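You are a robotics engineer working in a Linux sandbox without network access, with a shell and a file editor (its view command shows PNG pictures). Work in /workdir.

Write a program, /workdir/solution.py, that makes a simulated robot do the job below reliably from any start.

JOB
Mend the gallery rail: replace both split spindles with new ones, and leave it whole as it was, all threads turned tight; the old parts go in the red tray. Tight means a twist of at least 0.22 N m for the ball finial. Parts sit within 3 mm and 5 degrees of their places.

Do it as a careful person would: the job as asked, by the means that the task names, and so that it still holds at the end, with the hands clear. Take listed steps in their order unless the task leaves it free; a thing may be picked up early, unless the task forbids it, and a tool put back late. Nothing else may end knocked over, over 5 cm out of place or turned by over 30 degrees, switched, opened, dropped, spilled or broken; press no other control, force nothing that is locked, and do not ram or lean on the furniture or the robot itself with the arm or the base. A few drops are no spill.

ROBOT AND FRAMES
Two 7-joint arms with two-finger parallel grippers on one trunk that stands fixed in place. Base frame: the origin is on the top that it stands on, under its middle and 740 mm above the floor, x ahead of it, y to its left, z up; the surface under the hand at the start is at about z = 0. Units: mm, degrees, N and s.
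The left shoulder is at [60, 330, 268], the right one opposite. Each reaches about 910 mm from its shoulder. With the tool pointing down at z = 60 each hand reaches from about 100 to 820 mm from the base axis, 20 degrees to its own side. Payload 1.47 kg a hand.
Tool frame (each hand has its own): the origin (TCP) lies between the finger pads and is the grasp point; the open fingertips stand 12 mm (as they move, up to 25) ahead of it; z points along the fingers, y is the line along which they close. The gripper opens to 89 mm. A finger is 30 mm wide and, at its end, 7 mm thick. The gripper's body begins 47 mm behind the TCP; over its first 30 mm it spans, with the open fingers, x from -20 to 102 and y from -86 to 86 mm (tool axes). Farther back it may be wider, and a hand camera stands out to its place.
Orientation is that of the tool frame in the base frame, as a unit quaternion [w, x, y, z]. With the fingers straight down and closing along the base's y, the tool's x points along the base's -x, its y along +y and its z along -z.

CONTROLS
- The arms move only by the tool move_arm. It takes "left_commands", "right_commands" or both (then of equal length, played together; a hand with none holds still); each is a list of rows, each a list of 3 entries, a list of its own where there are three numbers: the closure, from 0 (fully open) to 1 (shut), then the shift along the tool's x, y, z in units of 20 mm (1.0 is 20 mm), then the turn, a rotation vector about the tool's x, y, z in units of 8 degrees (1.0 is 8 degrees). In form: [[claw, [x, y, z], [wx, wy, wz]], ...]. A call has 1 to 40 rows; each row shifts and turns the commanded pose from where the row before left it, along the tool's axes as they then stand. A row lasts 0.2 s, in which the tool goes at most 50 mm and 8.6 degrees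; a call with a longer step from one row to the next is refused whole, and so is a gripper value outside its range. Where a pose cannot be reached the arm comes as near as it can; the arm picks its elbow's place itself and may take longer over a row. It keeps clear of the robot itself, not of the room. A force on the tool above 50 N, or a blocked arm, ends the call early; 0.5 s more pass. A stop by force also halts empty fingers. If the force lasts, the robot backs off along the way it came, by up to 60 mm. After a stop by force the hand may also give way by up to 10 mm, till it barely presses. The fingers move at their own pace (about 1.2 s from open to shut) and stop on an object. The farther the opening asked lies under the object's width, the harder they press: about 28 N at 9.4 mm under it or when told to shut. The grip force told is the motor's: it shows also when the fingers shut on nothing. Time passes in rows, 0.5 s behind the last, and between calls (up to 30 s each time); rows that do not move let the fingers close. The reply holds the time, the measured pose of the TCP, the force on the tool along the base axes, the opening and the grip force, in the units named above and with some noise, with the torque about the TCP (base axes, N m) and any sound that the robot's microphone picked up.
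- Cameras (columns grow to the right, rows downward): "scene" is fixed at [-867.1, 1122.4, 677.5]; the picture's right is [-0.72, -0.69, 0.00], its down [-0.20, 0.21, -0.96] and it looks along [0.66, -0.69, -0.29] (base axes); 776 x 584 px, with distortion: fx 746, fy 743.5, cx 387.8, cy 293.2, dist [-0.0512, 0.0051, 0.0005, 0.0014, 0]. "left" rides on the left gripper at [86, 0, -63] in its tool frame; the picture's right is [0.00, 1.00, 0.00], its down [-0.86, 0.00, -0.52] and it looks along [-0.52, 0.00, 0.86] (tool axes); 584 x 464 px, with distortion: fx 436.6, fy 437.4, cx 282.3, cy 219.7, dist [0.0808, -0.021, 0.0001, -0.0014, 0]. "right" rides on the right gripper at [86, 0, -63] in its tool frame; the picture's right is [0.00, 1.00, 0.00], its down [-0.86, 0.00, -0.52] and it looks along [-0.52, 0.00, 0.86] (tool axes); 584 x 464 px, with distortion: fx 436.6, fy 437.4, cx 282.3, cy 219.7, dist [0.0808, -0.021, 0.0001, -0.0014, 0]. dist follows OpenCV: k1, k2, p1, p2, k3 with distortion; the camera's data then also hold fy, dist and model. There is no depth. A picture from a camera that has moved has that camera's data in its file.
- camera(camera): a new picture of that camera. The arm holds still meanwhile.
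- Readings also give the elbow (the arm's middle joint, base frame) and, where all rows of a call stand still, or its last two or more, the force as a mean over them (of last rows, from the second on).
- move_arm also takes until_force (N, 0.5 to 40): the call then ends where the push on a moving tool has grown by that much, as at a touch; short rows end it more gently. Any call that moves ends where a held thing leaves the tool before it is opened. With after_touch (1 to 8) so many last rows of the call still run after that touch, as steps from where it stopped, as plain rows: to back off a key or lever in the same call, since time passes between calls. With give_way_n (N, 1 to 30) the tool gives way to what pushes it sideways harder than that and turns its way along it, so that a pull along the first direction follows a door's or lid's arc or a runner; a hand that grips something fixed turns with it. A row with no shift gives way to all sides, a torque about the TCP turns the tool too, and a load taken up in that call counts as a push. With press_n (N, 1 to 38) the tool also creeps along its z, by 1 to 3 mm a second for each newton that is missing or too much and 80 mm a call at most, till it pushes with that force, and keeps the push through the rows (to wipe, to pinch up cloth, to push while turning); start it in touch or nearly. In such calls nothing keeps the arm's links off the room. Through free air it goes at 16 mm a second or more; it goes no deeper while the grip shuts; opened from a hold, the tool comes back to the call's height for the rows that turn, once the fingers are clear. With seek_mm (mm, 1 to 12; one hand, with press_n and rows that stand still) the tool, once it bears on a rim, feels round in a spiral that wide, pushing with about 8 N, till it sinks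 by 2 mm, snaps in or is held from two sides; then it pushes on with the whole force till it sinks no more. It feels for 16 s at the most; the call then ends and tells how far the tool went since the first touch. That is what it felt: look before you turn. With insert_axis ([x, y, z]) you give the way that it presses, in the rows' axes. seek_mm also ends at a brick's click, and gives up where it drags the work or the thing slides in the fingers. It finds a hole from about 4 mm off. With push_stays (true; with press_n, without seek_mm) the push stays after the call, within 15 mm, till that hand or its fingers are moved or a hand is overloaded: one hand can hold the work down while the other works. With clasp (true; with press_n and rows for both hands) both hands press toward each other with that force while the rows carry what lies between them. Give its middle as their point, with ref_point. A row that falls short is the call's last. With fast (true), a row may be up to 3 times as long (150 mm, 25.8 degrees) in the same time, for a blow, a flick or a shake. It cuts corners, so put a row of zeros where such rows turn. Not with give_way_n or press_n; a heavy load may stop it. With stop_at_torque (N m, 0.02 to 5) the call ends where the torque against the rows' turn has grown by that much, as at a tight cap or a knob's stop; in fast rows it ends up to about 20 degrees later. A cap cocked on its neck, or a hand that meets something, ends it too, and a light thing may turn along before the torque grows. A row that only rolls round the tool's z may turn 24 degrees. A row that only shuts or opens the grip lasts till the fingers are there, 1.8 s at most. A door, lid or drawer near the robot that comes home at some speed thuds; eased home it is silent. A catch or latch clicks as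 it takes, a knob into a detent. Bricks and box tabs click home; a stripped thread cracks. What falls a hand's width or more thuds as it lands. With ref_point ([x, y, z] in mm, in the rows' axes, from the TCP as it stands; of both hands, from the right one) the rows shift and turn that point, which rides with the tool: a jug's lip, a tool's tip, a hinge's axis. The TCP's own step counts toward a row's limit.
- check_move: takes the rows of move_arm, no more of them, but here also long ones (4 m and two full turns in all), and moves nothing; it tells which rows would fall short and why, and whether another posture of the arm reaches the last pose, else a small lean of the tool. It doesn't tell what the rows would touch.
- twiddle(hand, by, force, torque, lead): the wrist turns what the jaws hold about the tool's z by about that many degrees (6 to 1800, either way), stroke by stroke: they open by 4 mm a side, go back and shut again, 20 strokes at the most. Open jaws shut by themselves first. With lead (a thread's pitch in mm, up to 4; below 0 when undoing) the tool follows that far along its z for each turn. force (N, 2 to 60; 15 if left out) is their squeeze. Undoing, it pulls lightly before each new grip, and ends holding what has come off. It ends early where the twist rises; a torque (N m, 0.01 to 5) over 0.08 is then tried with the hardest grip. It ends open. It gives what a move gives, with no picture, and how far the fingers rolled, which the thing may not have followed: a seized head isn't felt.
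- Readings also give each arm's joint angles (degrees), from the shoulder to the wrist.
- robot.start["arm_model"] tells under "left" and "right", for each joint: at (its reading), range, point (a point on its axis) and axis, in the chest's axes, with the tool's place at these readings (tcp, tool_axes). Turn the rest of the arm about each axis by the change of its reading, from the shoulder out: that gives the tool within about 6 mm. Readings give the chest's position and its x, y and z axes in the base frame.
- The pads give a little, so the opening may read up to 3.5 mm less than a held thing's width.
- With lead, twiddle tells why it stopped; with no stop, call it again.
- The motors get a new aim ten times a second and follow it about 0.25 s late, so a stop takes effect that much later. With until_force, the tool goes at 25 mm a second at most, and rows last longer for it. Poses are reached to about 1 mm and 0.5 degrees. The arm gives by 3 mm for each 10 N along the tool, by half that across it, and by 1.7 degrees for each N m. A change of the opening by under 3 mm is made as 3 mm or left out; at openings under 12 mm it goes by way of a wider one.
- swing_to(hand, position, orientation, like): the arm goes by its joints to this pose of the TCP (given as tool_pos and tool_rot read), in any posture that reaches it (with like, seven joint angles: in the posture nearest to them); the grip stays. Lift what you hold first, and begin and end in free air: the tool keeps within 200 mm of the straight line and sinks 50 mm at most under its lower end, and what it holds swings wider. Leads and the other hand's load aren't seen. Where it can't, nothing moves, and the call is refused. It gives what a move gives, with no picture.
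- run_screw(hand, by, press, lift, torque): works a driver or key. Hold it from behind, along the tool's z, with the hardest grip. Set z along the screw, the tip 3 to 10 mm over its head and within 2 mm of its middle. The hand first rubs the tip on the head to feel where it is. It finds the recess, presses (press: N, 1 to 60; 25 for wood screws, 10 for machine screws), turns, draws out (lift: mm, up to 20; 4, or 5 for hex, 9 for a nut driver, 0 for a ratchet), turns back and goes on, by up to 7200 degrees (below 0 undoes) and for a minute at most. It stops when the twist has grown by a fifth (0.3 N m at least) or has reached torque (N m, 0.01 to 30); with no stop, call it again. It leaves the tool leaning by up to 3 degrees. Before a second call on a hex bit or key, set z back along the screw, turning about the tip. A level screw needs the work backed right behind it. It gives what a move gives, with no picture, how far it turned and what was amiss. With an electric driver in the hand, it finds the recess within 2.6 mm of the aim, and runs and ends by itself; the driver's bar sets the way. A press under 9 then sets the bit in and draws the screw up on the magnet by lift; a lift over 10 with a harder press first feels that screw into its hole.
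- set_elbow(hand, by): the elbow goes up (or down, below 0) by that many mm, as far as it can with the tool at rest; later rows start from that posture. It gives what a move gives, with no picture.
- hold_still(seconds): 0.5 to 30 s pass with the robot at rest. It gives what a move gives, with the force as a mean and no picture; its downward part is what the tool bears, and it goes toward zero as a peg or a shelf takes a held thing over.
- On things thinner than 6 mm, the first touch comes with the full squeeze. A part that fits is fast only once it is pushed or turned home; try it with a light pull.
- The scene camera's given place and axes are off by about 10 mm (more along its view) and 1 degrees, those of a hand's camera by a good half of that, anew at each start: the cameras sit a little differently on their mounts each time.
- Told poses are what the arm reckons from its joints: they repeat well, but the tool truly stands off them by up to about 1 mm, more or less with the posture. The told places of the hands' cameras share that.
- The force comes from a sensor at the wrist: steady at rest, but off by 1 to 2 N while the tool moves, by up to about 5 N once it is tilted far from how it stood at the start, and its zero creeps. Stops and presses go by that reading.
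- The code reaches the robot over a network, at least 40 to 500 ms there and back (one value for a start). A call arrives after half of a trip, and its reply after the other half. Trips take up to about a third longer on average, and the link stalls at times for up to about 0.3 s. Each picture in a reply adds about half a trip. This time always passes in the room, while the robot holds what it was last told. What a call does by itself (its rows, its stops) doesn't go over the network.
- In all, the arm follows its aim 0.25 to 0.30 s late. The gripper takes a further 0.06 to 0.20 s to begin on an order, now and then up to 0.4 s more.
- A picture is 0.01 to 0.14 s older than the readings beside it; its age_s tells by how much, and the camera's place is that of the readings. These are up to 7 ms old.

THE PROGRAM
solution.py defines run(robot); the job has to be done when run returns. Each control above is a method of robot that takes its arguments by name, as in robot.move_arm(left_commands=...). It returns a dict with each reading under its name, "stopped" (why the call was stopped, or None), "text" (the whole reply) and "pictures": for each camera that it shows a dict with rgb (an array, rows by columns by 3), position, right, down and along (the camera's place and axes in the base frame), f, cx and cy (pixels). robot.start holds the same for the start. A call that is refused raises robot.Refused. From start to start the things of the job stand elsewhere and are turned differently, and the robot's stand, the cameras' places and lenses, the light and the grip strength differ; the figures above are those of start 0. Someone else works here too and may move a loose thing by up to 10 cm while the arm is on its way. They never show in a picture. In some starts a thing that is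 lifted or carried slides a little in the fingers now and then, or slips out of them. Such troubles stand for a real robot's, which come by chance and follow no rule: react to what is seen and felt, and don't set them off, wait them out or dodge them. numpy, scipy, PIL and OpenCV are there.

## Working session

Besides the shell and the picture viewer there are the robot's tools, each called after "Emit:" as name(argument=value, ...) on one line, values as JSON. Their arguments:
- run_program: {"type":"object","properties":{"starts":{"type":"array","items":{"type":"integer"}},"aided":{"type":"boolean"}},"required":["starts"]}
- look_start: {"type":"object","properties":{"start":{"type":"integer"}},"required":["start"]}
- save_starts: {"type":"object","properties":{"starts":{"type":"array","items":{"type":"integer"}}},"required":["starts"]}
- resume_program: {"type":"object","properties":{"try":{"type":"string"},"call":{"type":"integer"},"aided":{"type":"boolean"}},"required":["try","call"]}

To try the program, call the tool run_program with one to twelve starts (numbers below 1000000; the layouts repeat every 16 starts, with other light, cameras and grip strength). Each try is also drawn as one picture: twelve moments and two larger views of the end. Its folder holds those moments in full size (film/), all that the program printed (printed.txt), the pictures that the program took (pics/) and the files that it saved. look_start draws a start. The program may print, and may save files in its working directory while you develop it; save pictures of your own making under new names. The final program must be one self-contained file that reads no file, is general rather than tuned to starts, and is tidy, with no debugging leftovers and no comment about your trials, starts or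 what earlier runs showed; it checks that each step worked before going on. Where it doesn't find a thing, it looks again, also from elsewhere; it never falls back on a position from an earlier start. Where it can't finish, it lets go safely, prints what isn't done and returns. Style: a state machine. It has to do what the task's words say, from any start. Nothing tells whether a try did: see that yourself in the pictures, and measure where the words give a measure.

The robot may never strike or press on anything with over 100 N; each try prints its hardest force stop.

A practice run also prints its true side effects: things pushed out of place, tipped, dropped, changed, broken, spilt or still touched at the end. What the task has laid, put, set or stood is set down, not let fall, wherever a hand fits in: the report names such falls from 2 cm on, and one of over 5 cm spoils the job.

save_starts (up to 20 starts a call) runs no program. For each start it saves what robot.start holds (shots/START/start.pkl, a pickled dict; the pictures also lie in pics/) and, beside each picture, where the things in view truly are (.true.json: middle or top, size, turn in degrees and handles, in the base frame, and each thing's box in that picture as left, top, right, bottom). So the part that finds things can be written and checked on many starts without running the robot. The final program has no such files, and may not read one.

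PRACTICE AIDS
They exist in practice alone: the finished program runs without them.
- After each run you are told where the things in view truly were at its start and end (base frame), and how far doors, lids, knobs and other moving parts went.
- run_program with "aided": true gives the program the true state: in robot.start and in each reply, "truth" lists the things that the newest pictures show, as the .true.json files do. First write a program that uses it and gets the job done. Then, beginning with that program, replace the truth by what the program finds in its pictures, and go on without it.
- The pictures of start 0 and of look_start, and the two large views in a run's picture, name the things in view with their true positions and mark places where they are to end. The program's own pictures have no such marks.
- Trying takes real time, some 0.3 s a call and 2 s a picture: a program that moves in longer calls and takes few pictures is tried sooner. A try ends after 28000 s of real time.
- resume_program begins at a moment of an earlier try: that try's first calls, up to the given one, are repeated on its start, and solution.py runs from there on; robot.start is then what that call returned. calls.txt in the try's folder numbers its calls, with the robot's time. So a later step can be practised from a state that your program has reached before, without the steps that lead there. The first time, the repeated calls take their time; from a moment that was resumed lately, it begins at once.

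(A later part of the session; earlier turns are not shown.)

```bash
cd /workdir && cat dev/p_job.py
```

```text
# ---------------------------------------------------------------- the job

State = Enum('State', 'SURVEY CHOOSE GRASP UNSCREW LIFT PARK DISCARD SEAT_SPINDLE SEAT_HANDRAIL START_FINIAL TIGHTEN '
                      'SEARCH MAKE_ROOM BACK_OFF FINISH')

THREAD_PITCH = 1.25
TIGHT = 0.35
FIRM_PULL = 4.5  # less than the rail weighs, more than any one part
MOST_STEPS, MOST_REPEATS = 200, 4
NEAR_SPOTS, OUTER_SPOTS = [(300, 320), (300, 40)], [(130, 100), (520, 120), (480, 420)]

# Grips on turned parts, best first: the angle from the fingers to the part's foot (toward the camera),
# the height on the part that is gripped, and where that lies in the tool frame.
LYING_GRIPS = [(60, 94, (-6, 0, 18)), (75, 94, (-3, 0, 16)), (90, 94, (0, 0, 15)), (-90, 94, (0, 0, 15)), (90, 43, (0, 0, 14)),
               (-90, 43, (0, 0, 14)), (-60, 94, (6, 0, 18)), (120, 94, (6, 0, 18)), (60, 43, (-6, 0, 17)), (120, 43, (6, 0, 17)),
               (90, 12, (0, 0, 14)), (-90, 12, (0, 0, 14)), (120, 14, (6, 0, 17))]
GRIPS = {
    ('spindle', 'new'): [(20, 90, (0, 0, 0)), (40, 92, (0, 0, 6)), (55, 92, (0, 0, 8)), (0, 90, (0, 0, 0))] + LYING_GRIPS,
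    ('spindle', 'split'): [(55, 90, (0, 0, 3))] + LYING_GRIPS[:3] + [(30, 90, (0, 0, 3))] + LYING_GRIPS[3:],
    ('finial', 'new'): [(0, 28.5, (0, 0, -1.5)), (-62, 28.5, (3, 0, 12)), (90, 28.5, (0, 0, 9)), (-90, 28.5, (0, 0, 9))],
}


def grip_angle(hold):
    return np.degrees(np.arctan2(-hold[0, 2], -hold[2, 2]))


class Job:
    """The states of the repair. Each does one step, checks it, and returns the next state."""

    def __init__(self, robot):
        self.robot, self.arms = robot, [Arm(robot, 'left'), Arm(robot, 'right')]
        self.arm = self.fitter = self.clearer = self.arms[0]
        self.bench = self.part = self.errand = self.gauged = None
        self.tight, self.surveys, self.failed = False, 0, []

    # ------------------------------------------------------------ moving about

    def arm_near(self, place):
        return self.arms[int(place[1] < 0)]

    def use(self, arm):
        """Gives the bench over to one arm."""
        if arm is not self.arm:
            self.travel(self.arm.resting)
            self.arm = arm

    def swept(self):
        """Points of the hand and its load, in the tool frame."""
        arm = self.arm
        return np.vstack([hand_points(arm.opening)] + ([apply(arm.hold, arm.held.corners)] if arm.held else []))

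    def travel(self, target):
        """Goes up, over and down to the target, no higher than what lies between asks."""
        arm, points, heights = self.arm, self.swept(), self.bench.relief(14, self.arm.held)
        path = arm.path(target, 15)
        floors = np.array([where[2, 3] + 18 - headroom(apply(where, points), heights) for where in path])
        if floors.max() > arm.aim[2, 3]:
            arm.go(raised(arm.aim, floors.max()))
        if floors.max() > target[2, 3]:
            past = min(np.flatnonzero(floors > target[2, 3])[-1] + 1, len(path) - 1)
            arm.go(raised(path[past], floors.max()))
        arm.reach(target)

    def viewpoint(self, point, yaw, slant, distance):
        """A pose for looking at a point, farther off if the hand has no room or cannot get there; or None."""
        arm, heights, points = self.arm, self.bench.relief(14, self.arm.held), self.swept()
        for farther in range(0, 240, 40):
            target = arm.viewpoint(point, yaw, slant, distance + farther)
            if headroom(apply(target, points), heights) > 15 and arm.reaches(raised(arm.aim, target[2, 3]), target):
                return target
        return None

    def look_from(self, point, ways, distance, most=1):
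        """Pictures of a point from the first of the ways, each a yaw and a slant, that the arm can take."""
        views = []
        for yaw, slant in ways:
            target = self.viewpoint(point, yaw, slant, distance) if len(views) < most else None
            if target is not None:
                self.travel(target)
                views.append(self.arm.look())
        if len(views) < min(most, 2):
            raise OutOfSight(f'the {self.arm.side} camera does not get a view of {point.round()}')
        return views

    def look_at(self, point, yaw, slant, distance):
        return self.look_from(point, [(yaw, slant), (self.bench.front, 20)], distance)[0]

    def overview(self, spots, attempt):
        """Pictures of these spots, on both sides of the table, from high up; each further attempt looks from another side."""
        views = []
        for arm in self.arms:
            for x, y in spots:
                target = arm.viewpoint(np.array([x, y * arm.sign, 0]), (0, -70, 35)[attempt % 3] * arm.sign, 15, 480)
                if arm.reaches(target):
                    arm.reach(target)
                    views.append(arm.look())
            arm.unwind()
        return views

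    def find_near(self, place, shape, tint):
        """Looks at a place from three sides and returns the parts of that kind that are there."""
        bench, ways = self.bench, ((60, 28), (0, 40), (-60, 28), (0, 10), (120, 20), (-120, 20))
        views = self.look_from(place, [(bench.front + yaw, slant) for yaw, slant in ways], 320, most=3)
        seats = [bench.seat(shape, slot) for slot in (bench.empty_slots() if shape == 'spindle' else [0])]
        return locate(views, shape, tint, place, bench.scene, seats)

    def find_tray(self, views):
        for patch in patches(views, 'red', 38, [self.arm.held] * bool(self.arm.held), least=3000):
            where, size = flat_pose(patch)
            if np.all(np.abs(size - [140, 195]) < 35):
                self.bench.tray = Part('tray', 'red', where)
                fit(views, [self.bench.tray], (8, 8, 0, 0, 0, 4), self.bench.scene)
                return
        raise Trouble('the red tray is not to be seen')

    # ------------------------------------------------------------ looking things over

    def survey(self):
        for arm in self.arms:
            arm.unwind()
        self.bench, views = None, self.overview(NEAR_SPOTS, self.surveys)
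        self.surveys += 1
        frames = [where for where, size in map(flat_pose, patches(views, 'dark', 125)) if abs(size[1] - 385) < 40]
        if not frames:
            raise Trouble('the rail is not to be seen')
        bench = self.bench = Bench(frames[0])
        self.find_tray(views)
        all_round = views + self.overview(OUTER_SPOTS, 0)
        bench.chart_ground(all_round)
        self.clearer = self.arm_near(bench.tray.place)
        self.fitter = self.arms[self.clearer is self.arms[0]]
        for arm in (self.clearer, self.fitter):
            self.use(arm)
            self.calibrate([view for view in views if view.eye is arm.eye])
        for patch in patches(views, 'new', 50, bench.scene, least=150)[:3]:
            if len(bench.spindles) < len(SLOTS) + 2:
                bench.spindles += self.find_near(patch.mean(axis=0), 'spindle', 'new')
        tints = [part.tint for part in bench.spindles]
        if tints.count('split') != 2 or tints.count('new') < len(SLOTS):
            raise Trouble(f'{tints.count("split")} split and {tints.count("new")} sound spindles are to be seen')
        self.find_tray(views)
        bench.chart_ground(all_round)
        return State.CHOOSE

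    def calibrate(self, far):
        """Learns from the rail how the camera sits on the hand, where the rail is, and which spindles are split."""
        arm, bench = self.arm, self.bench
        middle, back = bench.base.place + 70 * Z, -arm.sign
        views = [self.look_at(middle, bench.front, 50, 290)]
        for yaw in (0, 90 * back):
            self.travel(pose(bench.finial.place + 90 * Z, facing(bench.front + yaw)))
            views.append(arm.look())
        views += [self.look_at(middle, bench.front + 180 * back, 22, 340), far[-1]]
        options = dict(spread=(10, 10, 0, 0, 0, 3), mount_spread=(4, 4, 9, 0.6, 0.6, 0.6))
        bench.fit_rail(views, reaches=(48, 32, 22, 14, 9, 5), **options)
        if not bench.spindles:
            for slot in SLOTS:
                kinds = [Part('spindle', tint, bench.seat('spindle', slot)) for tint in ('new', 'split')]
                bench.spindles.append(max(kinds, key=lambda part: cover(views[:1], part, bench.scene)))
        if bench.fit_rail(views, reaches=(8, 5, 3, 2, 2), **options) < 0.6:
            raise Trouble(f'the {arm.side} camera does not make out the rail')

    def examine(self):
        """Looks the rail over from the front and notes where each part on it stands."""
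        bench = self.bench
        views = [self.look_at(apply(bench.base.pose, [0, 40 * side, 75]), bench.front + 15 * side, 48, 320) for side in (1, -1)]
        mounted = [part for part in bench.loose if bench.seated(part)]
        bench.fit_rail(views)
        for part in mounted:
            if not bench.measure(views, part, (0, 0, 3, 1, 0, 1) if part is bench.handrail else (0, 0, 3, 0, 0, 0)):
                bench.lose(part)
            elif bench.seated(part):
                part.pose = bench.seat(part.shape, bench.slot_of(part))

    def next_errand(self):
        """The part to take next and what to do with it, or None when all is done."""
        bench = self.bench
        old, empty = bench.old_parts_left(), bench.empty_slots()
        if old or empty or not bench.seated(bench.handrail):
            for part in [bench.finial] + [bench.handrail] * bool(empty):
                if not bench.off_rail(part):
                    return part, State.PARK
            if old:
                return min(old, key=bench.seated), State.DISCARD
            if empty:
                spares = [part for part in bench.spindles if part.tint == 'new' and not bench.seated(part)]
                return min(spares, key=lambda part: length(part.place - bench.base.place)), State.SEAT_SPINDLE
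            return bench.handrail, State.SEAT_HANDRAIL
        return None if self.tight and bench.seated(bench.finial) else (bench.finial, State.START_FINIAL)

    def choose(self):
        """Checks the rail after the last step and picks the next one."""
        self.examine()
        if self.bench.lost:
            return State.SEARCH
        if not self.next_errand():
            return State.FINISH
        self.part, self.errand = self.next_errand()
        arm = self.clearer if self.errand is State.DISCARD else self.fitter
        if arm is not self.arm:
            self.use(arm)
            return State.CHOOSE
        return State.GRASP

    def search(self):
        """Finds a part that has fallen or was moved, and checks that the others are where they were."""
        bench, part = self.bench, self.bench.lost[0]
        self.arm.held = None
        self.arm.grip(max(self.arm.opening, WIDTHS[part.shape] + 4))
        self.robot.hold_still(seconds=2)
        for attempt in range(3):
            self.travel(self.arm.resting)
            self.arm.grip(89)
            views = self.overview(NEAR_SPOTS + OUTER_SPOTS, attempt)
            for other in bench.loose:
                if not bench.seated(other) and cover(views, other, bench.scene) < 0.4:
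                    bench.lose(other)
            bench.chart_ground(views)
            for place in sightings(views, part.tint, bench.scene, bench.ground < 80)[:3]:
                self.use(self.arm_near(place - bench.base.place))
                with suppress(OutOfSight):
                    for found in self.find_near(place, part.shape, part.tint):
                        part.pose = found.pose
                        bench.lost.remove(part)
                        bench.chart_ground(views)
                        return State.CHOOSE
        raise Trouble(f'the {part.shape} is not to be found')

    # ------------------------------------------------------------ taking

    def grips(self, part):
        """Tool poses that grip the part, best first."""
        arm, front, frame = self.arm, self.bench.front, part.pose
        if part.shape == 'handrail':
            holds = [(abs(along), pose([-along, 0, 25], DOWN @ turn(spin * Z))) for along in (0, -25, -50) for spin in (90, -90)]
            front -= 90 * arm.sign
        else:
            frame = pose(part.place, axes_along(frame[:3, 2], facing(front)[:, 0] if lean(frame) < 5 else Z))
            holds = [(100 * rank, pose(at, turn((180 + angle) * Y)) @ pose(-height * Z, turn(spin * Z)))
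                     for rank, (angle, height, at) in enumerate(GRIPS[part.shape, part.tint]) for spin in range(0, 360, 15)]
        rated = [(cost + abs(arm.yaw_for(tool) - front) / 2 + 150 * abs(tool[2, 1]), tool)
                 for cost, tool in ((cost, frame @ inverse(hold)) for cost, hold in holds)
                 if lean(tool @ pose(axes=DOWN)) < 62 and abs(tool[2, 1]) < 0.45]
        return [tool for _, tool in sorted(rated, key=lambda entry: entry[0])]

    def plan_grip(self, part):
        """The best grip that has not failed, for which the hand has room and which the arm reaches; or None."""
        arm, heights, seated = self.arm, self.bench.relief(0, part), self.bench.seated(part)
        points = hand_points(WIDTHS[part.shape] + 18)
        for tool in self.grips(part):
            if any(length(tool[:3, 3] - failed[:3, 3]) < 8 and length(tool[:3, :3] - failed[:3, :3]) < 0.2 for failed in self.failed):
                continue
            lacking = 1 - min(headroom(apply(tool @ pose(-back * Z), points), heights) for back in (0, 25, 60))
            if seated or lacking < 3.5:
                tool = tool if seated else shifted(tool, max(lacking, 0) * Z)
                ready = tool @ pose(-60 * Z)
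                if arm.reaches(raised(arm.aim, 300), raised(ready, 300), ready, tool):
                    return tool
        return None

    def close_in(self, part, tool):
        """Measures the part from close by and shuts the fingers on it."""
        arm = self.arm
        views = [self.look_at(tool[:3, 3], arm.yaw_for(tool), 15, 220)]
        self.travel(tool @ pose(-60 * Z))
        if not self.bench.measure(views + [arm.look()], part):
            raise Dropped(f'the {part.shape} is not where it was')
        tool = self.plan_grip(part)
        if tool is None:
            raise Trouble(f'there is no room for the fingers at the {part.shape}')
        if length(tool[:3, :3] - arm.aim[:3, :3]) > 0.2 or length(apply(tool, -60 * Z) - arm.aim[:3, 3]) > 20:
            self.travel(tool @ pose(-60 * Z))
        arm.ease(tool @ pose(-45 * Z))
        if arm.go(tool, 5, until_force=8) and length(arm.tool[:3, 3] - tool[:3, 3]) > 4:
            raise Trouble(f'something is in the way of the {part.shape}')
        arm.take(part)

    def grasp(self):
        arm, bench, part = self.arm, self.bench, self.part
        arm.grip(WIDTHS[part.shape] + 20)
        tool = self.plan_grip(part)
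        if tool is None:
            self.failed.clear()
            return State.MAKE_ROOM
        try:
            self.close_in(part, tool)
        except Trouble:
            self.failed.append(tool)
< truncated lines 292-309 >
..._points(0))
                rise = 1.5 - min(headroom(points + gone * way, heights) for gone in np.arange(0, length(shift) + 12, 6))
                if rise < (14 if tipping else 7.5):
                    yield shifted(tool, (14 if tipping else rise) * Z), shift + (behind - reach - 7) * way

    def make_room(self):
        """Frees a fallen part that the fingers cannot get round: moves a neighbour away, or rakes the part into the open."""
        arm, bench, part = self.arm, self.bench, self.part
        for other in {bench.finial, bench.handrail} - {part}:
            gap = cdist(apply(part.pose, part.corners), apply(other.pose, other.corners)).min()
            if gap < 24 and not bench.seated(other) and self.plan_grip(other) is not None:
                self.part, self.errand = other, State.PARK
                return State.GRASP
        arm.grip(0)
        for tool, stroke in islice(self.rakes(part), 40 * (part.middle[2] < 45)):
            if arm.reaches(raised(arm.aim, 300), raised(tool, 300), tool):
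                self.travel(shifted(tool, 40 * Z))
                arm.feel(-40 * Z, 3)
                arm.feel(stroke, 10)
                arm.go(shifted(arm.aim, 50 * Z), 15)
                raise Dropped(f'the {part.shape} had to be raked into the open')
        raise Trouble(f'the {arm.side} hand cannot get at the {part.shape}')

    def gauge(self, view, hold, slides=(0,)):
        """How the picture shows the held part to lie in the hand, and how well it bears that out."""
        part, tried = self.arm.held, []
        for slide in slides:
            part.pose = shifted(view.tool @ hold, -slide * Z)
            support = fit([view], [part], (3, 0.7, 3, 0.7, 4, 0.7), (), (20, 12, 7, 4, 2, 2), view.tool)
            if part.shape == 'handrail' and not self.bench.seated(part):
                centre_on_hole(view, part)
            tried.append((support, inverse(view.tool) @ part.pose))
        part.pose = view.tool @ self.arm.hold
        return max(tried, key=lambda entry: entry[0])

    def check_hold(self):
        """Looks at the held part and allows for any slide in the fingers. Returns the picture."""
        arm, (support, seen) = self.arm, self.gauged
        view = arm.look()
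        now = self.gauge(view, seen)
        if now[0] < 0.8 * support:
            now = self.gauge(view, seen, (0, 6, 12, 18, 24))
        corners = arm.held.corners
        if now[0] > 0.5 * support and length(apply(now[1], corners) - apply(seen, corners), axis=1).max() > 2.5:
            arm.hold, self.gauged = now[1] @ inverse(seen) @ arm.hold, now
            arm.held.pose = arm.tool @ arm.hold
        return view

    def unscrew(self):
        arm = self.arm
        self.tight = False
        for _ in range(6):
            if 'come off' in arm.twiddle(by=-1800, lead=-THREAD_PITCH):
                return State.LIFT
        raise Trouble('the finial does not come off')

    def lift(self):
        """Draws the part off its seat, and goes on with the errand if the grip suits it."""
        arm, bench, part = self.arm, self.bench, self.part
        slotted = part.shape == 'spindle' and bench.seated(part)
        way = part.pose[:3, 2] if lean(part.pose) < 30 else Z
        if arm.feel(way * (42 if part is bench.handrail else 26), 15, step=5):
            raise Trouble(f'the {part.shape} is stuck')
        if slotted:
            arm.ease(shifted(arm.aim, 75 * bench.base.pose[:3, 0] + 8 * Z))
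        angle = grip_angle(arm.hold)
        suits = {State.SEAT_SPINDLE: -5 < angle < 65 and length(arm.hold[:3, 3]) > 80, State.DISCARD: 15 < abs(angle) < 125,
                 State.START_FINIAL: abs(angle) < 5, State.SEAT_HANDRAIL: abs(arm.hold[0, 3]) < 35}
        return self.errand if suits.get(self.errand) else State.PARK

    # ------------------------------------------------------------ setting down

    def holding(self, place, yaw, tip=0):
        """The tool pose, at this yaw, that puts the held part's origin at a place, tipped away from its foot's side."""
        hold, level = self.arm.hold, facing(yaw)
        axis = np.cos(np.radians(tip)) * Z - np.sin(np.radians(tip)) * level[:, 0]
        axes = Rotation.align_vectors([axis, level[:, 1]], [hold[:3, 2], Y], [np.inf, 1])[0].as_matrix()
        return pose(place - axes @ hold[:3, 3], axes)

    def laying(self, middle, yaw, tip):
        """The same with the part's middle over a place, and part or fingers just touching there."""
        tool = self.holding(np.zeros(3), yaw, tip)
        centre = apply(tool @ self.arm.hold @ inverse(self.arm.held.pose), self.arm.held.middle)
        return shifted(tool, middle - [*centre[:2], apply(tool, self.swept())[:, 2].min()])

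    def put_down(self, tool):
        """Lowers the part until it rests, lets go of it, and backs off."""
        arm, part = self.arm, self.arm.held
        arm.ease(shifted(tool, 12 * Z))
        if not arm.feel(-30 * Z, 3):
            raise Trouble(f'nothing bears the {part.shape}')
        arm.let_go()
        arm.go(shifted(arm.aim, 50 * Z), 15)

    def parking(self):
        """A tool pose that sets the held part on a free piece of table: upright if the grip allows, else lying."""
        arm, bench, part = self.arm, self.bench, self.arm.held
        angle, heights = grip_angle(arm.hold), bench.relief(25, part)
        if part is bench.handrail:
            wanted, yaws, tip = [175, 20 * arm.sign, 0], [-90], 0
        elif part is bench.finial and abs(angle) < 68:
            wanted, yaws, tip = [200, 270 * arm.sign, 0], [0] if abs(angle) < 30 else [-180, -135, -90], 0
        else:
            wanted, yaws, tip = [180, 340 * arm.sign, 0], np.sign(angle) * np.array([-90, -45]), 85 * np.sign(angle)
        shifts = sorted(grid(np.arange(-70, 101, 10), np.arange(-240, 241, 10), [0]).reshape(-1, 3), key=length)
        for yaw in yaws:
            first = self.laying(apply(bench.base.pose, wanted), bench.front + yaw * arm.sign, tip)
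            points = apply(first, self.swept())
            room = (shifted(first, shift) for shift in shifts if headroom(points + shift, heights) > -0.5)
            for tool in list(islice(room, 1)):
                if arm.reaches(raised(arm.aim, 200), raised(tool, 200), tool):
                    return tool
        raise Trouble(f'there is no free place for the {part.shape}')

    def park(self):
        arm, bench, part = self.arm, self.bench, self.arm.held
        self.travel(shifted(self.parking(), 30 * Z))
        self.check_hold()
        self.put_down(self.parking())
        part.pose = shifted(part.pose, -part.lowest * Z)
        if not bench.measure([arm.look()], part, (4, 4, 0.5, 3, 3, 4)):
            raise Dropped(f'the {part.shape} did not stay where it was put')
        return State.CHOOSE

    def tray_lane(self):
        """A tool pose that lays the held spindle along the tray, on the side where the other one is not."""
        arm, bench, tray = self.arm, self.bench, self.bench.tray
        others = [part.middle for part in bench.spindles if part is not arm.held and bench.in_tray(part)] or [bench.base.place]
        lane = max(apply(tray.pose, [[22, 0, 4], [-22, 0, 4]]), key=lambda place: length(place - others[0]))
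        inward = wrap(heading(tray.pose[:, 1]), -140 * arm.sign, 180)
        for yaw in inward + arm.sign * np.array([0, 12, 180, 168, 192]):
            tool = self.laying(lane, yaw, 78 * np.sign(grip_angle(arm.hold)))
            if arm.reaches(raised(arm.aim, 200), raised(tool, 200), tool):
                return tool
        raise Trouble('the tray is out of reach')

    def discard(self):
        arm, bench, part = self.arm, self.bench, self.arm.held
        self.travel(shifted(self.tray_lane(), 110 * Z))
        view = self.check_hold()
        fit([view], [bench.tray], (5, 5, 0, 0, 0, 3), bench.scene)
        if patches([view], 'red', 20, bench.scene, least=300) or cover([view], bench.tray, bench.scene) < 0.6:
            self.find_tray([self.look_at(bench.tray.place + side * Y, bench.front, 15, 450) for side in (70, -70)])
            self.travel(shifted(self.tray_lane(), 110 * Z))
            self.check_hold()
        tool = self.tray_lane()
        arm.reach(shifted(tool, 70 * Z))
        self.put_down(tool)
        middle, axis = part.middle * [1, 1, 0] + 15 * Z, part.pose[:3, 2] * [1, 1, 0]
        part.pose = pose(middle, axes_along(axis, Z)) @ pose(-56.5 * Z)
        view = self.look_at(middle, arm.yaw, 15, 280)
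        fit([view], [part], (8, 8, 0, 0, 0, 8), bench.scene, (24, 14, 9, 5, 3), pose(middle))
        if cover([view], part, bench.scene) < 0.6:
            raise Dropped('the split spindle is not where it was laid')
        return State.CHOOSE

    def lower_into(self, place, yaw, hover, force):
        """Lowers the held part from `hover` mm over its seat until it bears. Returns the gap that is left."""
        arm = self.arm
        arm.ease(self.holding(place + hover * Z, yaw))
        arm.feel(-(hover + 8) * Z, force, step=1.5)
        self.check_hold()
        return arm.held.place[2] - place[2]

    def seat_part(self, slot, yaw, hover):
        """Lets the held part down onto its tenon or tenons, feeling for them if it does not go home at once."""
        arm, bench, part = self.arm, self.bench, self.arm.held
        for attempt in range(4):
            place = bench.seat(part.shape, slot)[:3, 3]
            arm.ease(self.holding(place + (hover + 15) * Z, yaw))
            view = self.check_hold()
            if part.shape == 'spindle':
                face = bench.base.pose @ pose([0, slot, BASE_TOP])
                hole = find_hole(view, face, (5, 5))
                place = place if hole is None else place + face[:3, :3] @ hole
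            gap = self.lower_into(place, yaw, hover, 7)
            if gap > 2 and (attempt or gap < 8):
                arm.press(10, **({'seek_mm': 4} if attempt else {}))
                gap = part.place[2] - place[2]
            if gap < 2:
                arm.let_go()
                part.pose = bench.seat(part.shape, slot)
                arm.go(shifted(arm.aim, 60 * Z), 15)
                return State.CHOOSE
            arm.go(shifted(arm.aim, (hover + 15 - gap) * Z), 10)
        raise Trouble(f'the {part.shape} does not go home')

    def seat_spindle(self):
        bench = self.bench
        slot = min(bench.empty_slots(), key=lambda slot: length(bench.seat('spindle', slot)[:3, 3] - self.part.place))
        self.travel(self.holding(apply(bench.seat('spindle', slot), [75, 0, 31]), bench.front))
        self.check_hold()
        return self.seat_part(slot, bench.front, 16)

    def seat_handrail(self):
        yaw = self.bench.front - 90 * self.arm.sign
        self.travel(self.holding(self.bench.seat('handrail')[:3, 3] + 50 * Z, yaw))
        return self.seat_part(0, yaw, 35)

    def start_finial(self):
        """Sets the finial on the stud and turns it until a light pull shows that the thread has caught."""
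        arm, bench = self.arm, self.bench
        yaw = bench.front + 60
        self.travel(self.holding(bench.seat('finial')[:3, 3] + 30 * Z, yaw))
        for attempt in range(3):
            place = bench.seat('finial')[:3, 3]
            arm.reach(self.holding(place + 30 * Z, yaw))
            self.check_hold()
            if lean(arm.hold @ pose(axes=DOWN)) > 4 or length(arm.hold[:2, 3]) > 3.5:
                return State.PARK
            axis = pose(place - facing(yaw) @ arm.hold[:3, 3], facing(yaw))
            arm.ease(shifted(axis, 16 * Z))
            unloaded = arm.force[2]
            arm.feel(-20 * Z, 3, step=1)
            if attempt:
                arm.press(6, seek_mm=4)
            arm.press(5, roll=135)
            if arm.feel(6 * Z, FIRM_PULL, step=1) or arm.force[2] < unloaded - FIRM_PULL:
                arm.feel(-3 * Z, 3, step=1)
                return State.TIGHTEN
            arm.go(shifted(arm.aim, 15 * Z), 5)
        raise Trouble('the finial does not catch its thread')

    def tighten(self):
        arm = self.arm
        arm.let_go()
        for _ in range(6):
            arm.go(raised(arm.aim, SEATS['finial'] + 36))
            if 'rose to the torque' in arm.twiddle(by=1800, lead=THREAD_PITCH, torque=TIGHT):
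                self.tight = True
                break
        arm.grip(60)
        arm.go(shifted(arm.aim, 60 * Z), 15)
        self.bench.finial.pose = self.bench.seat('finial')
        if not self.tight:
            raise Trouble('the finial does not come tight')
        return State.CHOOSE

    # ------------------------------------------------------------ trouble, and the end

    def back_off(self):
        """Gets clear after a step that went wrong; what is in the hand is then set down."""
        arm = self.arm
        if not self.bench or not self.part:
            return State.SURVEY
        if arm.held and arm.feel(45 * Z, FIRM_PULL, step=5):
            arm.let_go()
        if arm.held:
            return State.PARK
        arm.grip(max(arm.opening, WIDTHS[self.part.shape] + 20))
        arm.go(shifted(arm.aim, 60 * Z), 15)
        arm.unwind()
        return State.SEARCH if self.bench.lost else State.CHOOSE

    def finish(self):
        """Lets go of anything held where it is borne, takes the hands clear, and tells what is left undone."""
        for arm in (self.arm, *self.arms):
            with suppress(Trouble, self.robot.Refused):
                if arm.held:
                    arm.feel(-arm.aim[2, 3] * Z, 3, step=5)
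                    arm.let_go()
            with suppress(Trouble, self.robot.Refused):
                arm.go(raised(arm.aim, 400))
                arm.go(arm.resting)
        print(self.report())

    def report(self):
        bench = self.bench
        if not bench or not self.part:
            return 'Not done: the rail, the spares and the tray were not all found; nothing was touched.'
        undone = {'a split spindle is not in the tray': bench.old_parts_left(),
                  'a sound spindle is missing from the rail': bench.empty_slots(),
                  'the handrail is not on': not bench.seated(bench.handrail),
                  'the finial is not on and tight': not (self.tight and bench.seated(bench.finial))}
        return 'Not done: ' + '; '.join(what for what, so in undone.items() if so) if any(undone.values()) else 'The rail is mended.'


def run(robot):
    job, state, setbacks = Job(robot), State.SURVEY, Counter()
    for _ in range(MOST_STEPS):
        if state is State.FINISH or max(setbacks.values(), default=0) > MOST_REPEATS:
            break
        try:
            state = getattr(job, state.name.lower())()
        except (Trouble, robot.Refused) as trouble:
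            print(f'{state.name}: {trouble}')
            setbacks[state, job.part] += 1
            if isinstance(trouble, Dropped):
                job.bench.lose(job.part)
            state = State.SEARCH if isinstance(trouble, Dropped) else State.BACK_OFF
    job.finish()
```

```bash
cd /workdir && sed -n 285,315p dev/p_job.py; cat dev/p_geom.py dev/p_parts.py dev/p_arm.py
```

```text
        if tool is None:
            self.failed.clear()
            return State.MAKE_ROOM
        try:
            self.close_in(part, tool)
        except Trouble:
            self.failed.append(tool)
            raise
        self.failed.clear()
        self.gauged = self.gauge(arm.look(), arm.hold)
        if part is bench.finial and bench.on_stud():
            return State.TIGHTEN if self.errand is State.START_FINIAL else State.UNSCREW
        return State.LIFT

    def rakes(self, part):
        """Tool poses with the shut fingertips low behind the part, each with the shift that pushes it into the open.
        A handrail on its side is pushed high up, so that it tips onto its underside."""
        heights, corners = self.bench.relief(2, part), apply(part.pose, part.corners) - part.middle
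        tipping = part.shape == 'handrail' and 50 < lean(part.pose) < 130
        for shift in [-36 * turn(heading(part.pose[:, 2]) * Z)[:, 0]] if tipping else self.bench.ways_out(part):
            way, across = np.array([shift, np.cross(Z, shift)]) / length(shift)
            reach = np.max(-corners[np.abs(corners @ across) < 17] @ way)
            for behind, slant, yaw in product(reach + np.array([14, 10, 7, 4]), (0, 15, 30), (90, -90, 0, 180)):
                tool = pose(part.middle - behind * way, turn(slant * across) @ facing(heading(way) + yaw)) @ pose(-fingertips(0) * Z)
                points = apply(tool, hand_points(0))
                rise = 1.5 - min(headroom(points + gone * way, heights) for gone in np.arange(0, length(shift) + 12, 6))
                if rise < (14 if tipping else 7.5):
                    yield shifted(tool, (14 if tipping else rise) * Z), shift + (behind - reach - 7) * way

    def make_room(self):
        """Frees a fallen part that the fingers cannot get round: moves a neighbour away, or rakes the part into the open."""
from collections import Counter
from contextlib import suppress
from enum import Enum
from itertools import islice, product

import cv2
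import numpy as np
from scipy import ndimage
from scipy.spatial.distance import cdist
from scipy.spatial.transform import Rotation

X, Y, Z = np.eye(3)


# ---------------------------------------------------------------- geometry

def pose(place=(0, 0, 0), axes=np.eye(3)):
    """A rigid transform as a 4 x 4 matrix."""
    matrix = np.eye(4)
    matrix[:3, :3], matrix[:3, 3] = axes, place
    return matrix


def turn(vector):
    """The rotation matrix of a rotation vector in degrees."""
    return Rotation.from_rotvec(vector, degrees=True).as_matrix()


def turn_vector(axes):
    return Rotation.from_matrix(axes).as_rotvec(degrees=True)


def nudge(six):
    """The transform of three shifts (mm) and three turns (degrees)."""
    return pose(six[:3], turn(six[3:]))


def apply(matrix, points):
    return np.asarray(points, float) @ matrix[:3, :3].T + matrix[:3, 3]


def heading(vector):
    return np.degrees(np.arctan2(vector[1], vector[0]))


def wrap(angle, middle=0, period=360):
    """The like angle that lies nearest to `middle`."""
    return middle + (angle - middle + period / 2) % period - period / 2


def lean(axes):
    """The angle between a frame's z and the vertical."""
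    return np.degrees(np.arccos(np.clip(axes[2, 2], -1, 1)))


def axes_along(axis, first=X):
    """Axes with z along `axis` and x as near to `first` as it can be."""
    return Rotation.align_vectors([axis, first], [Z, X], [np.inf, 1])[0].as_matrix()


def grid(*ticks):
    return np.stack(np.meshgrid(*ticks, indexing='ij'), axis=-1).astype(float)


inverse = np.linalg.inv
length = np.linalg.norm


def lathe(profile, sides=32):
    """A turned solid as convex pieces, from its (height, radius) profile."""
    angle = np.linspace(0, 2 * np.pi, sides, endpoint=False)
    rings = [np.c_[r * np.cos(angle), r * np.sin(angle), np.full(sides, z)] for z, r in profile]
    return [np.vstack(pair) for pair in zip(rings, rings[1:])]


def bar(section, half_length, pieces=1):
    """A bar along y as convex pieces, from its (height, half width) section."""
    cuts = np.linspace(-half_length, half_length, pieces + 1)
    return [np.array([(side * half, y, z) for z, half in section for side in (-1, 1) for y in ends])
            for ends in zip(cuts, cuts[1:])]


# ---------------------------------------------------------------- the parts

# Turned parts as (height, radius). A spindle starts at the tip of its lower tenon, the finial at its foot.
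SPINDLE = [(0, 2.6), (3, 4.4), (12, 4.4), (12, 10.5), (20.5, 10.6), (22.7, 7.1), (26.3, 9.5), (27.5, 6.3), (35.3, 10.3),
           (39.6, 11.7), (43, 11.8), (48.5, 11), (56, 8.9), (67, 6.9), (77.2, 5.7), (80.6, 8.9), (83, 6.6), (86, 9.4),
           (102, 9.4), (102, 4.5), (110.3, 4.5), (113.2, 2.7)]
FINIAL = [(0, 15.2), (4.9, 15.6), (8, 11.4), (12, 10.1), (16, 11.7), (20.3, 15.3), (24.6, 16.9), (28.7, 17.5), (33.1, 17),
          (37.7, 15.4), (41.2, 12.8), (44.5, 8.5), (45.5, 3.1), (48, 3), (50.3, 2.3)]
SHAPES = {
    'spindle': lathe(SPINDLE),
    'finial': lathe(FINIAL),
    'handrail': bar([(0, 18.7), (3.5, 20.1), (11.1, 20.4), (16.5, 19.4), (20, 16.2)], 190, 12),
    'base': bar([(15, 28.9), (21.7, 28)], 194.8, 12),
    'fence': bar([(1, 45), (13, 45)], 212),
    'post': bar([(0, 16.5), (92, 16.5)], 16.5) + bar([(0, 19), (14, 19)], 19) + bar([(78, 19), (83, 19)], 19)
    + lathe([(92, 4), (123, 4)]),
    'tray': bar([(0, 64), (40, 64)], 94),
}
SLOTS = (-165, -110, -55, 55, 110, 165)
BASE_TOP = 22
SEATS = {'spindle': 10, 'handrail': 112, 'finial': 132}
WIDTHS = {'spindle': 18.5, 'finial': 33.5, 'handrail': 39}
# A tint is log(red / green), log(green / blue) against the grey table; each runs from its sheen to its full colour.
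TINTS = {'grey': [(-0.01, -0.01), (0.01, 0.01)], 'split': [(0.09, 0.18), (0.13, 0.23)], 'pale': [(0.17, 0.26), (0.23, 0.36)],
         'dark': [(0.17, 0.10), (0.32, 0.30)], 'new': [(0.36, 0.25), (0.48, 0.43)], 'red': [(0.5, 0.07), (1.2, 0.3)]}


class Part:
    def __init__(self, shape, tint, where):
        self.shape, self.tint, self.pose = shape, tint, where

    @property
    def place(self):
        return self.pose[:3, 3]

    @property
    def corners(self):
        return np.vstack(SHAPES[self.shape])

    @property
    def middle(self):
        return apply(self.pose, (self.corners.min(axis=0) + self.corners.max(axis=0)) / 2)

    @property
    def lowest(self):
        return apply(self.pose, self.corners)[:, 2].min()

    @property
    def showing(self):
        """The pieces that make its outline: a standing spindle hides its lower tenon."""
        return SHAPES[self.shape][3 * (self.shape == 'spindle' and lean(self.pose) < 30):]


def fingertips(opening):
    """How far the fingertips stand ahead of the TCP: they move on an arc."""
    return 25 - 13 * (opening / 89) ** 3


# ---------------------------------------------------------------- the arms

class Trouble(Exception):
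    """A step did not come out as it should."""


class Dropped(Trouble):
    """A part has left the hand, or is not where it was."""


class OutOfSight(Trouble):
    """The arm cannot bring its camera to bear on a place."""


DOWN = turn(180 * X)
SHOULDERS = {'left': np.array([60, 330, 268]), 'right': np.array([60, -330, 268])}


def facing(yaw, pitch=0):
    """Tool axes with the fingers down and the camera toward `yaw`, then pitched so that the camera sinks."""
    return turn(yaw * Z) @ DOWN @ turn(-pitch * Y)


def bearing(axes):
    """The yaw of tool axes, whichever way they lean."""
    _, _, z, w = Rotation.from_matrix(axes @ DOWN).as_quat()
    return 2 * np.degrees(np.arctan2(z, w))


def shifted(where, shift):
    return pose(shift) @ where


def raised(where, height):
    return shifted(where, max(0, height - where[2, 3]) * Z)


def box(xs, ys, zs, gap):
    return grid(*(np.linspace(low, high, int((high - low) / gap) + 2) for low, high in (xs, ys, zs))).reshape(-1, 3)


def hand_points(opening):
    """Points that fill the fingers with their links, the gripper's body, the wrist and the camera, in the tool frame."""
    finger = np.vstack([box((-11, 11), (0, 7), (-1, 0), 6), box((-15, 15), (0, 7), (-20, -4), 6), box((-15, 15), (0, 14), (-45, -20), 8)]
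                       + [box((-11, 11), (0, 16 + out), (-44 - out, -42 - out), 8) for out in range(2, 36, 8)])
    finger += [0, opening / 2, fingertips(opening)]
    return np.vstack([finger, finger * [1, -1, 1], box((-24, 24), (-56, 56), (-90, -47), 12), box((-40, 40), (-56, 56), (-160, -90), 16),
                      box((-50, 50), (-50, 50), (-220, -160), 25), box((-95, 95), (-95, 95), (-290, -220), 32),
                      box((62, 108), (-18, 18), (-100, -48), 12)])


class Arm:
    """One arm with its gripper and camera. `aim` is the pose last commanded, from which the next rows start."""

    def __init__(self, robot, side):
        self.robot, self.side, self.sign = robot, side, 1 if side == 'left' else -1
        self.eye, self.claw, self.held, self.hold = Eye(), 0.0, None, None
        self.note(robot.start)
        self.resync()
        told = robot.start['pictures'][side]
        self.lens_place, self.lens_axis = apply(inverse(self.tool), told['position']), told['along'] @ self.tool[:3, :3]

    def note(self, reply):
        w, x, y, z = reply[self.side + '_tool_rot']
        self.tool = pose(reply[self.side + '_tool_pos'], Rotation.from_quat([x, y, z, w]).as_matrix())
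        self.opening, self.force = reply[self.side + '_opening'], reply[self.side + '_force']
        self.roll = reply[self.side + '_joint angles'][6]
        if self.held:
            self.held.pose = self.tool @ self.hold
        return reply['stopped'] or ''

    def resync(self):
        """Goes on from where the tool is, after a call that chose its own way."""
        self.aim, self.yaw = self.tool, wrap(bearing(self.tool[:3, :3]), self.outward(self.tool) + self.sign * self.roll)

    def rows(self, path):
        steps = [inverse(before) @ after for before, after in zip(path, path[1:])]
        return [[self.claw, (step[:3, 3] / 20).tolist(), (turn_vector(step[:3, :3]) / 8).tolist()] for step in steps]

    def send(self, rows, **options):
        """Plays rows. Returns whether they ended early as the options ask; any other stop is trouble."""
        stop = self.note(self.robot.move_arm(**{self.side + '_commands': rows}, **options))
        if stop:
            self.resync()
        if self.held and ('left the tool' in stop or self.opening < WIDTHS[self.held.shape] / 2):
            raise Dropped(f'the {self.held.shape} slipped out of the {self.side} hand')
        if stop and not ('as was asked' in stop or 'bears again' in stop):
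            raise Trouble(f'the {self.side} arm was stopped: {stop}')
        return bool(stop)

    def outward(self, where):
        """The yaw at which the wrist is in the middle of its range there."""
        return heading(where[:3, 3] - SHOULDERS[self.side])

    def yaw_for(self, target):
        """The target's yaw within the range that the wrist turns through."""
        yaw = wrap(bearing(target[:3, :3]), self.yaw)
        return yaw if abs(yaw - self.yaw) < 10 else wrap(yaw, self.outward(target))

    def path(self, target, step=30):
        """Poses on a straight line from the aim to the target."""
        ends = [np.r_[where[:3, 3], yaw, turn_vector(facing(yaw).T @ where[:3, :3])]
                for where, yaw in ((self.aim, self.yaw), (target, self.yaw_for(target)))]
        change = ends[1] - ends[0]
        count = int(max(length(change[:3]) / step, (abs(change[3]) + length(change[4:])) / 8)) + 1
        return [pose(mark[:3], facing(mark[3]) @ turn(mark[4:])) for mark in np.linspace(*ends, count + 1)]

    def reaches(self, *targets):
        """Whether the arm can follow straight lines through the targets."""
        aim, yaw, path = self.aim, self.yaw, [self.aim]
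        for target in targets:
            legs = self.path(target)
            path += legs[:0:-8][::-1]
            self.aim, self.yaw = target, self.yaw_for(target)
        self.aim, self.yaw = aim, yaw
        try:
            return 'fall short' not in self.robot.check_move(**{self.side + '_commands': self.rows(path)})['text']
        except self.robot.Refused:
            return False

    def go(self, target, step=30, **options):
        """Goes straight to the target. Returns whether a touch ended the move."""
        rows, yaw = self.rows(self.path(target, step)), self.yaw_for(target)
        for first in range(0, len(rows), 40):
            if self.send(rows[first:first + 40], **options):
                return True
        miss = inverse(target) @ self.tool
        miss = np.r_[miss[:3, 3], turn_vector(miss[:3, :3])]
        self.aim, self.yaw = target @ nudge(miss / 4), yaw
        if length(miss[:3]) > 1.5 or length(miss[3:]) > 0.8:
            self.resync()
        return False

    def reach(self, target, step=30, **options):
        """Goes to a target in free air and makes sure that it is there."""
        for _ in range(3):
            if self.go(target, step, **options) or length(self.force) > 14:
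                raise Trouble(f'the {self.side} hand has met something')
            if self.aim is not self.tool:
                return
        if length(self.tool[:3, 3] - target[:3, 3]) > 4 or lean(self.tool.T @ target) > 3:
            raise Trouble(f'the {self.side} arm does not reach {target[:3, 3].round()}')

    def ease(self, target):
        """The same close to things: slowly, and ready to stop at a touch."""
        self.reach(target, 5, until_force=8)

    def feel(self, shift, force, step=2):
        """Moves slowly by the shift until it touches. Returns whether it did."""
        return self.go(shifted(self.aim, shift), step, until_force=force)

    def press(self, force, roll=0, **options):
        """Presses straight down, rolling about the tool's z meanwhile."""
        self.send([[self.claw, [0, 0, 0], [0, 0, roll / 80]]] * 10, press_n=force,
                  insert_axis=(-self.aim[2, :3]).tolist(), **options)
        self.resync()

    def grip(self, opening):
        self.claw = float(np.clip(1 - opening / 89, 0, 1))
        self.send([[self.claw, [0, 0, 0], [0, 0, 0]]])

    def take(self, part):
        """Shuts the fingers on a part, which draws its middle line between the pads."""
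        hold, line = inverse(self.tool) @ part.pose, part.pose[:3, 1 if part.shape == 'handrail' else 2]
        between = apply(inverse(self.tool), part.middle + line * (line @ (self.tool[:3, 3] - part.middle)))
        self.grip(0)
        if not -3 < self.opening - WIDTHS[part.shape] < 6:
            raise Trouble(f'the fingers did not close on the {part.shape}')
        self.held, self.hold = part, shifted(hold, -between[1] * Y)

    def let_go(self):
        width, self.held = self.opening, None
        self.grip(width + 20)

    def twiddle(self, **options):
        """Turns what is between the jaws. Returns why it stopped."""
        stop = self.note(self.robot.twiddle(hand=self.side, force=30, **options))
        self.resync()
        return stop

    def look(self):
        picture = self.robot.camera(camera=self.side)['pictures'][self.side]
        return View(picture, self.eye, self.tool, None if self.held else self.opening)

    def viewpoint(self, point, yaw, slant, distance):
        """The tool pose from which the camera looks at a point, `slant` degrees off the vertical."""
        axes = facing(yaw, slant + np.degrees(np.arcsin(self.lens_axis[0])))
        return pose(point - axes @ (self.lens_place + distance * self.lens_axis), axes)

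    @property
    def resting(self):
        return pose([300, 430 * self.sign, 400], facing(0))

    def unwind(self):
        """Rises and swings to its resting place, in a posture that leaves the wrist room to turn."""
        self.go(raised(self.aim, 400))
        x, y, z, w = Rotation.from_matrix(self.resting[:3, :3]).as_quat().tolist()
        self.note(self.robot.swing_to(hand=self.side, position=self.resting[:3, 3].tolist(), orientation=[w, x, y, z],
                                      like=[15 * self.sign, -40, 0, 122, 0, 97, 10 * self.sign]))
        self.resync()
```

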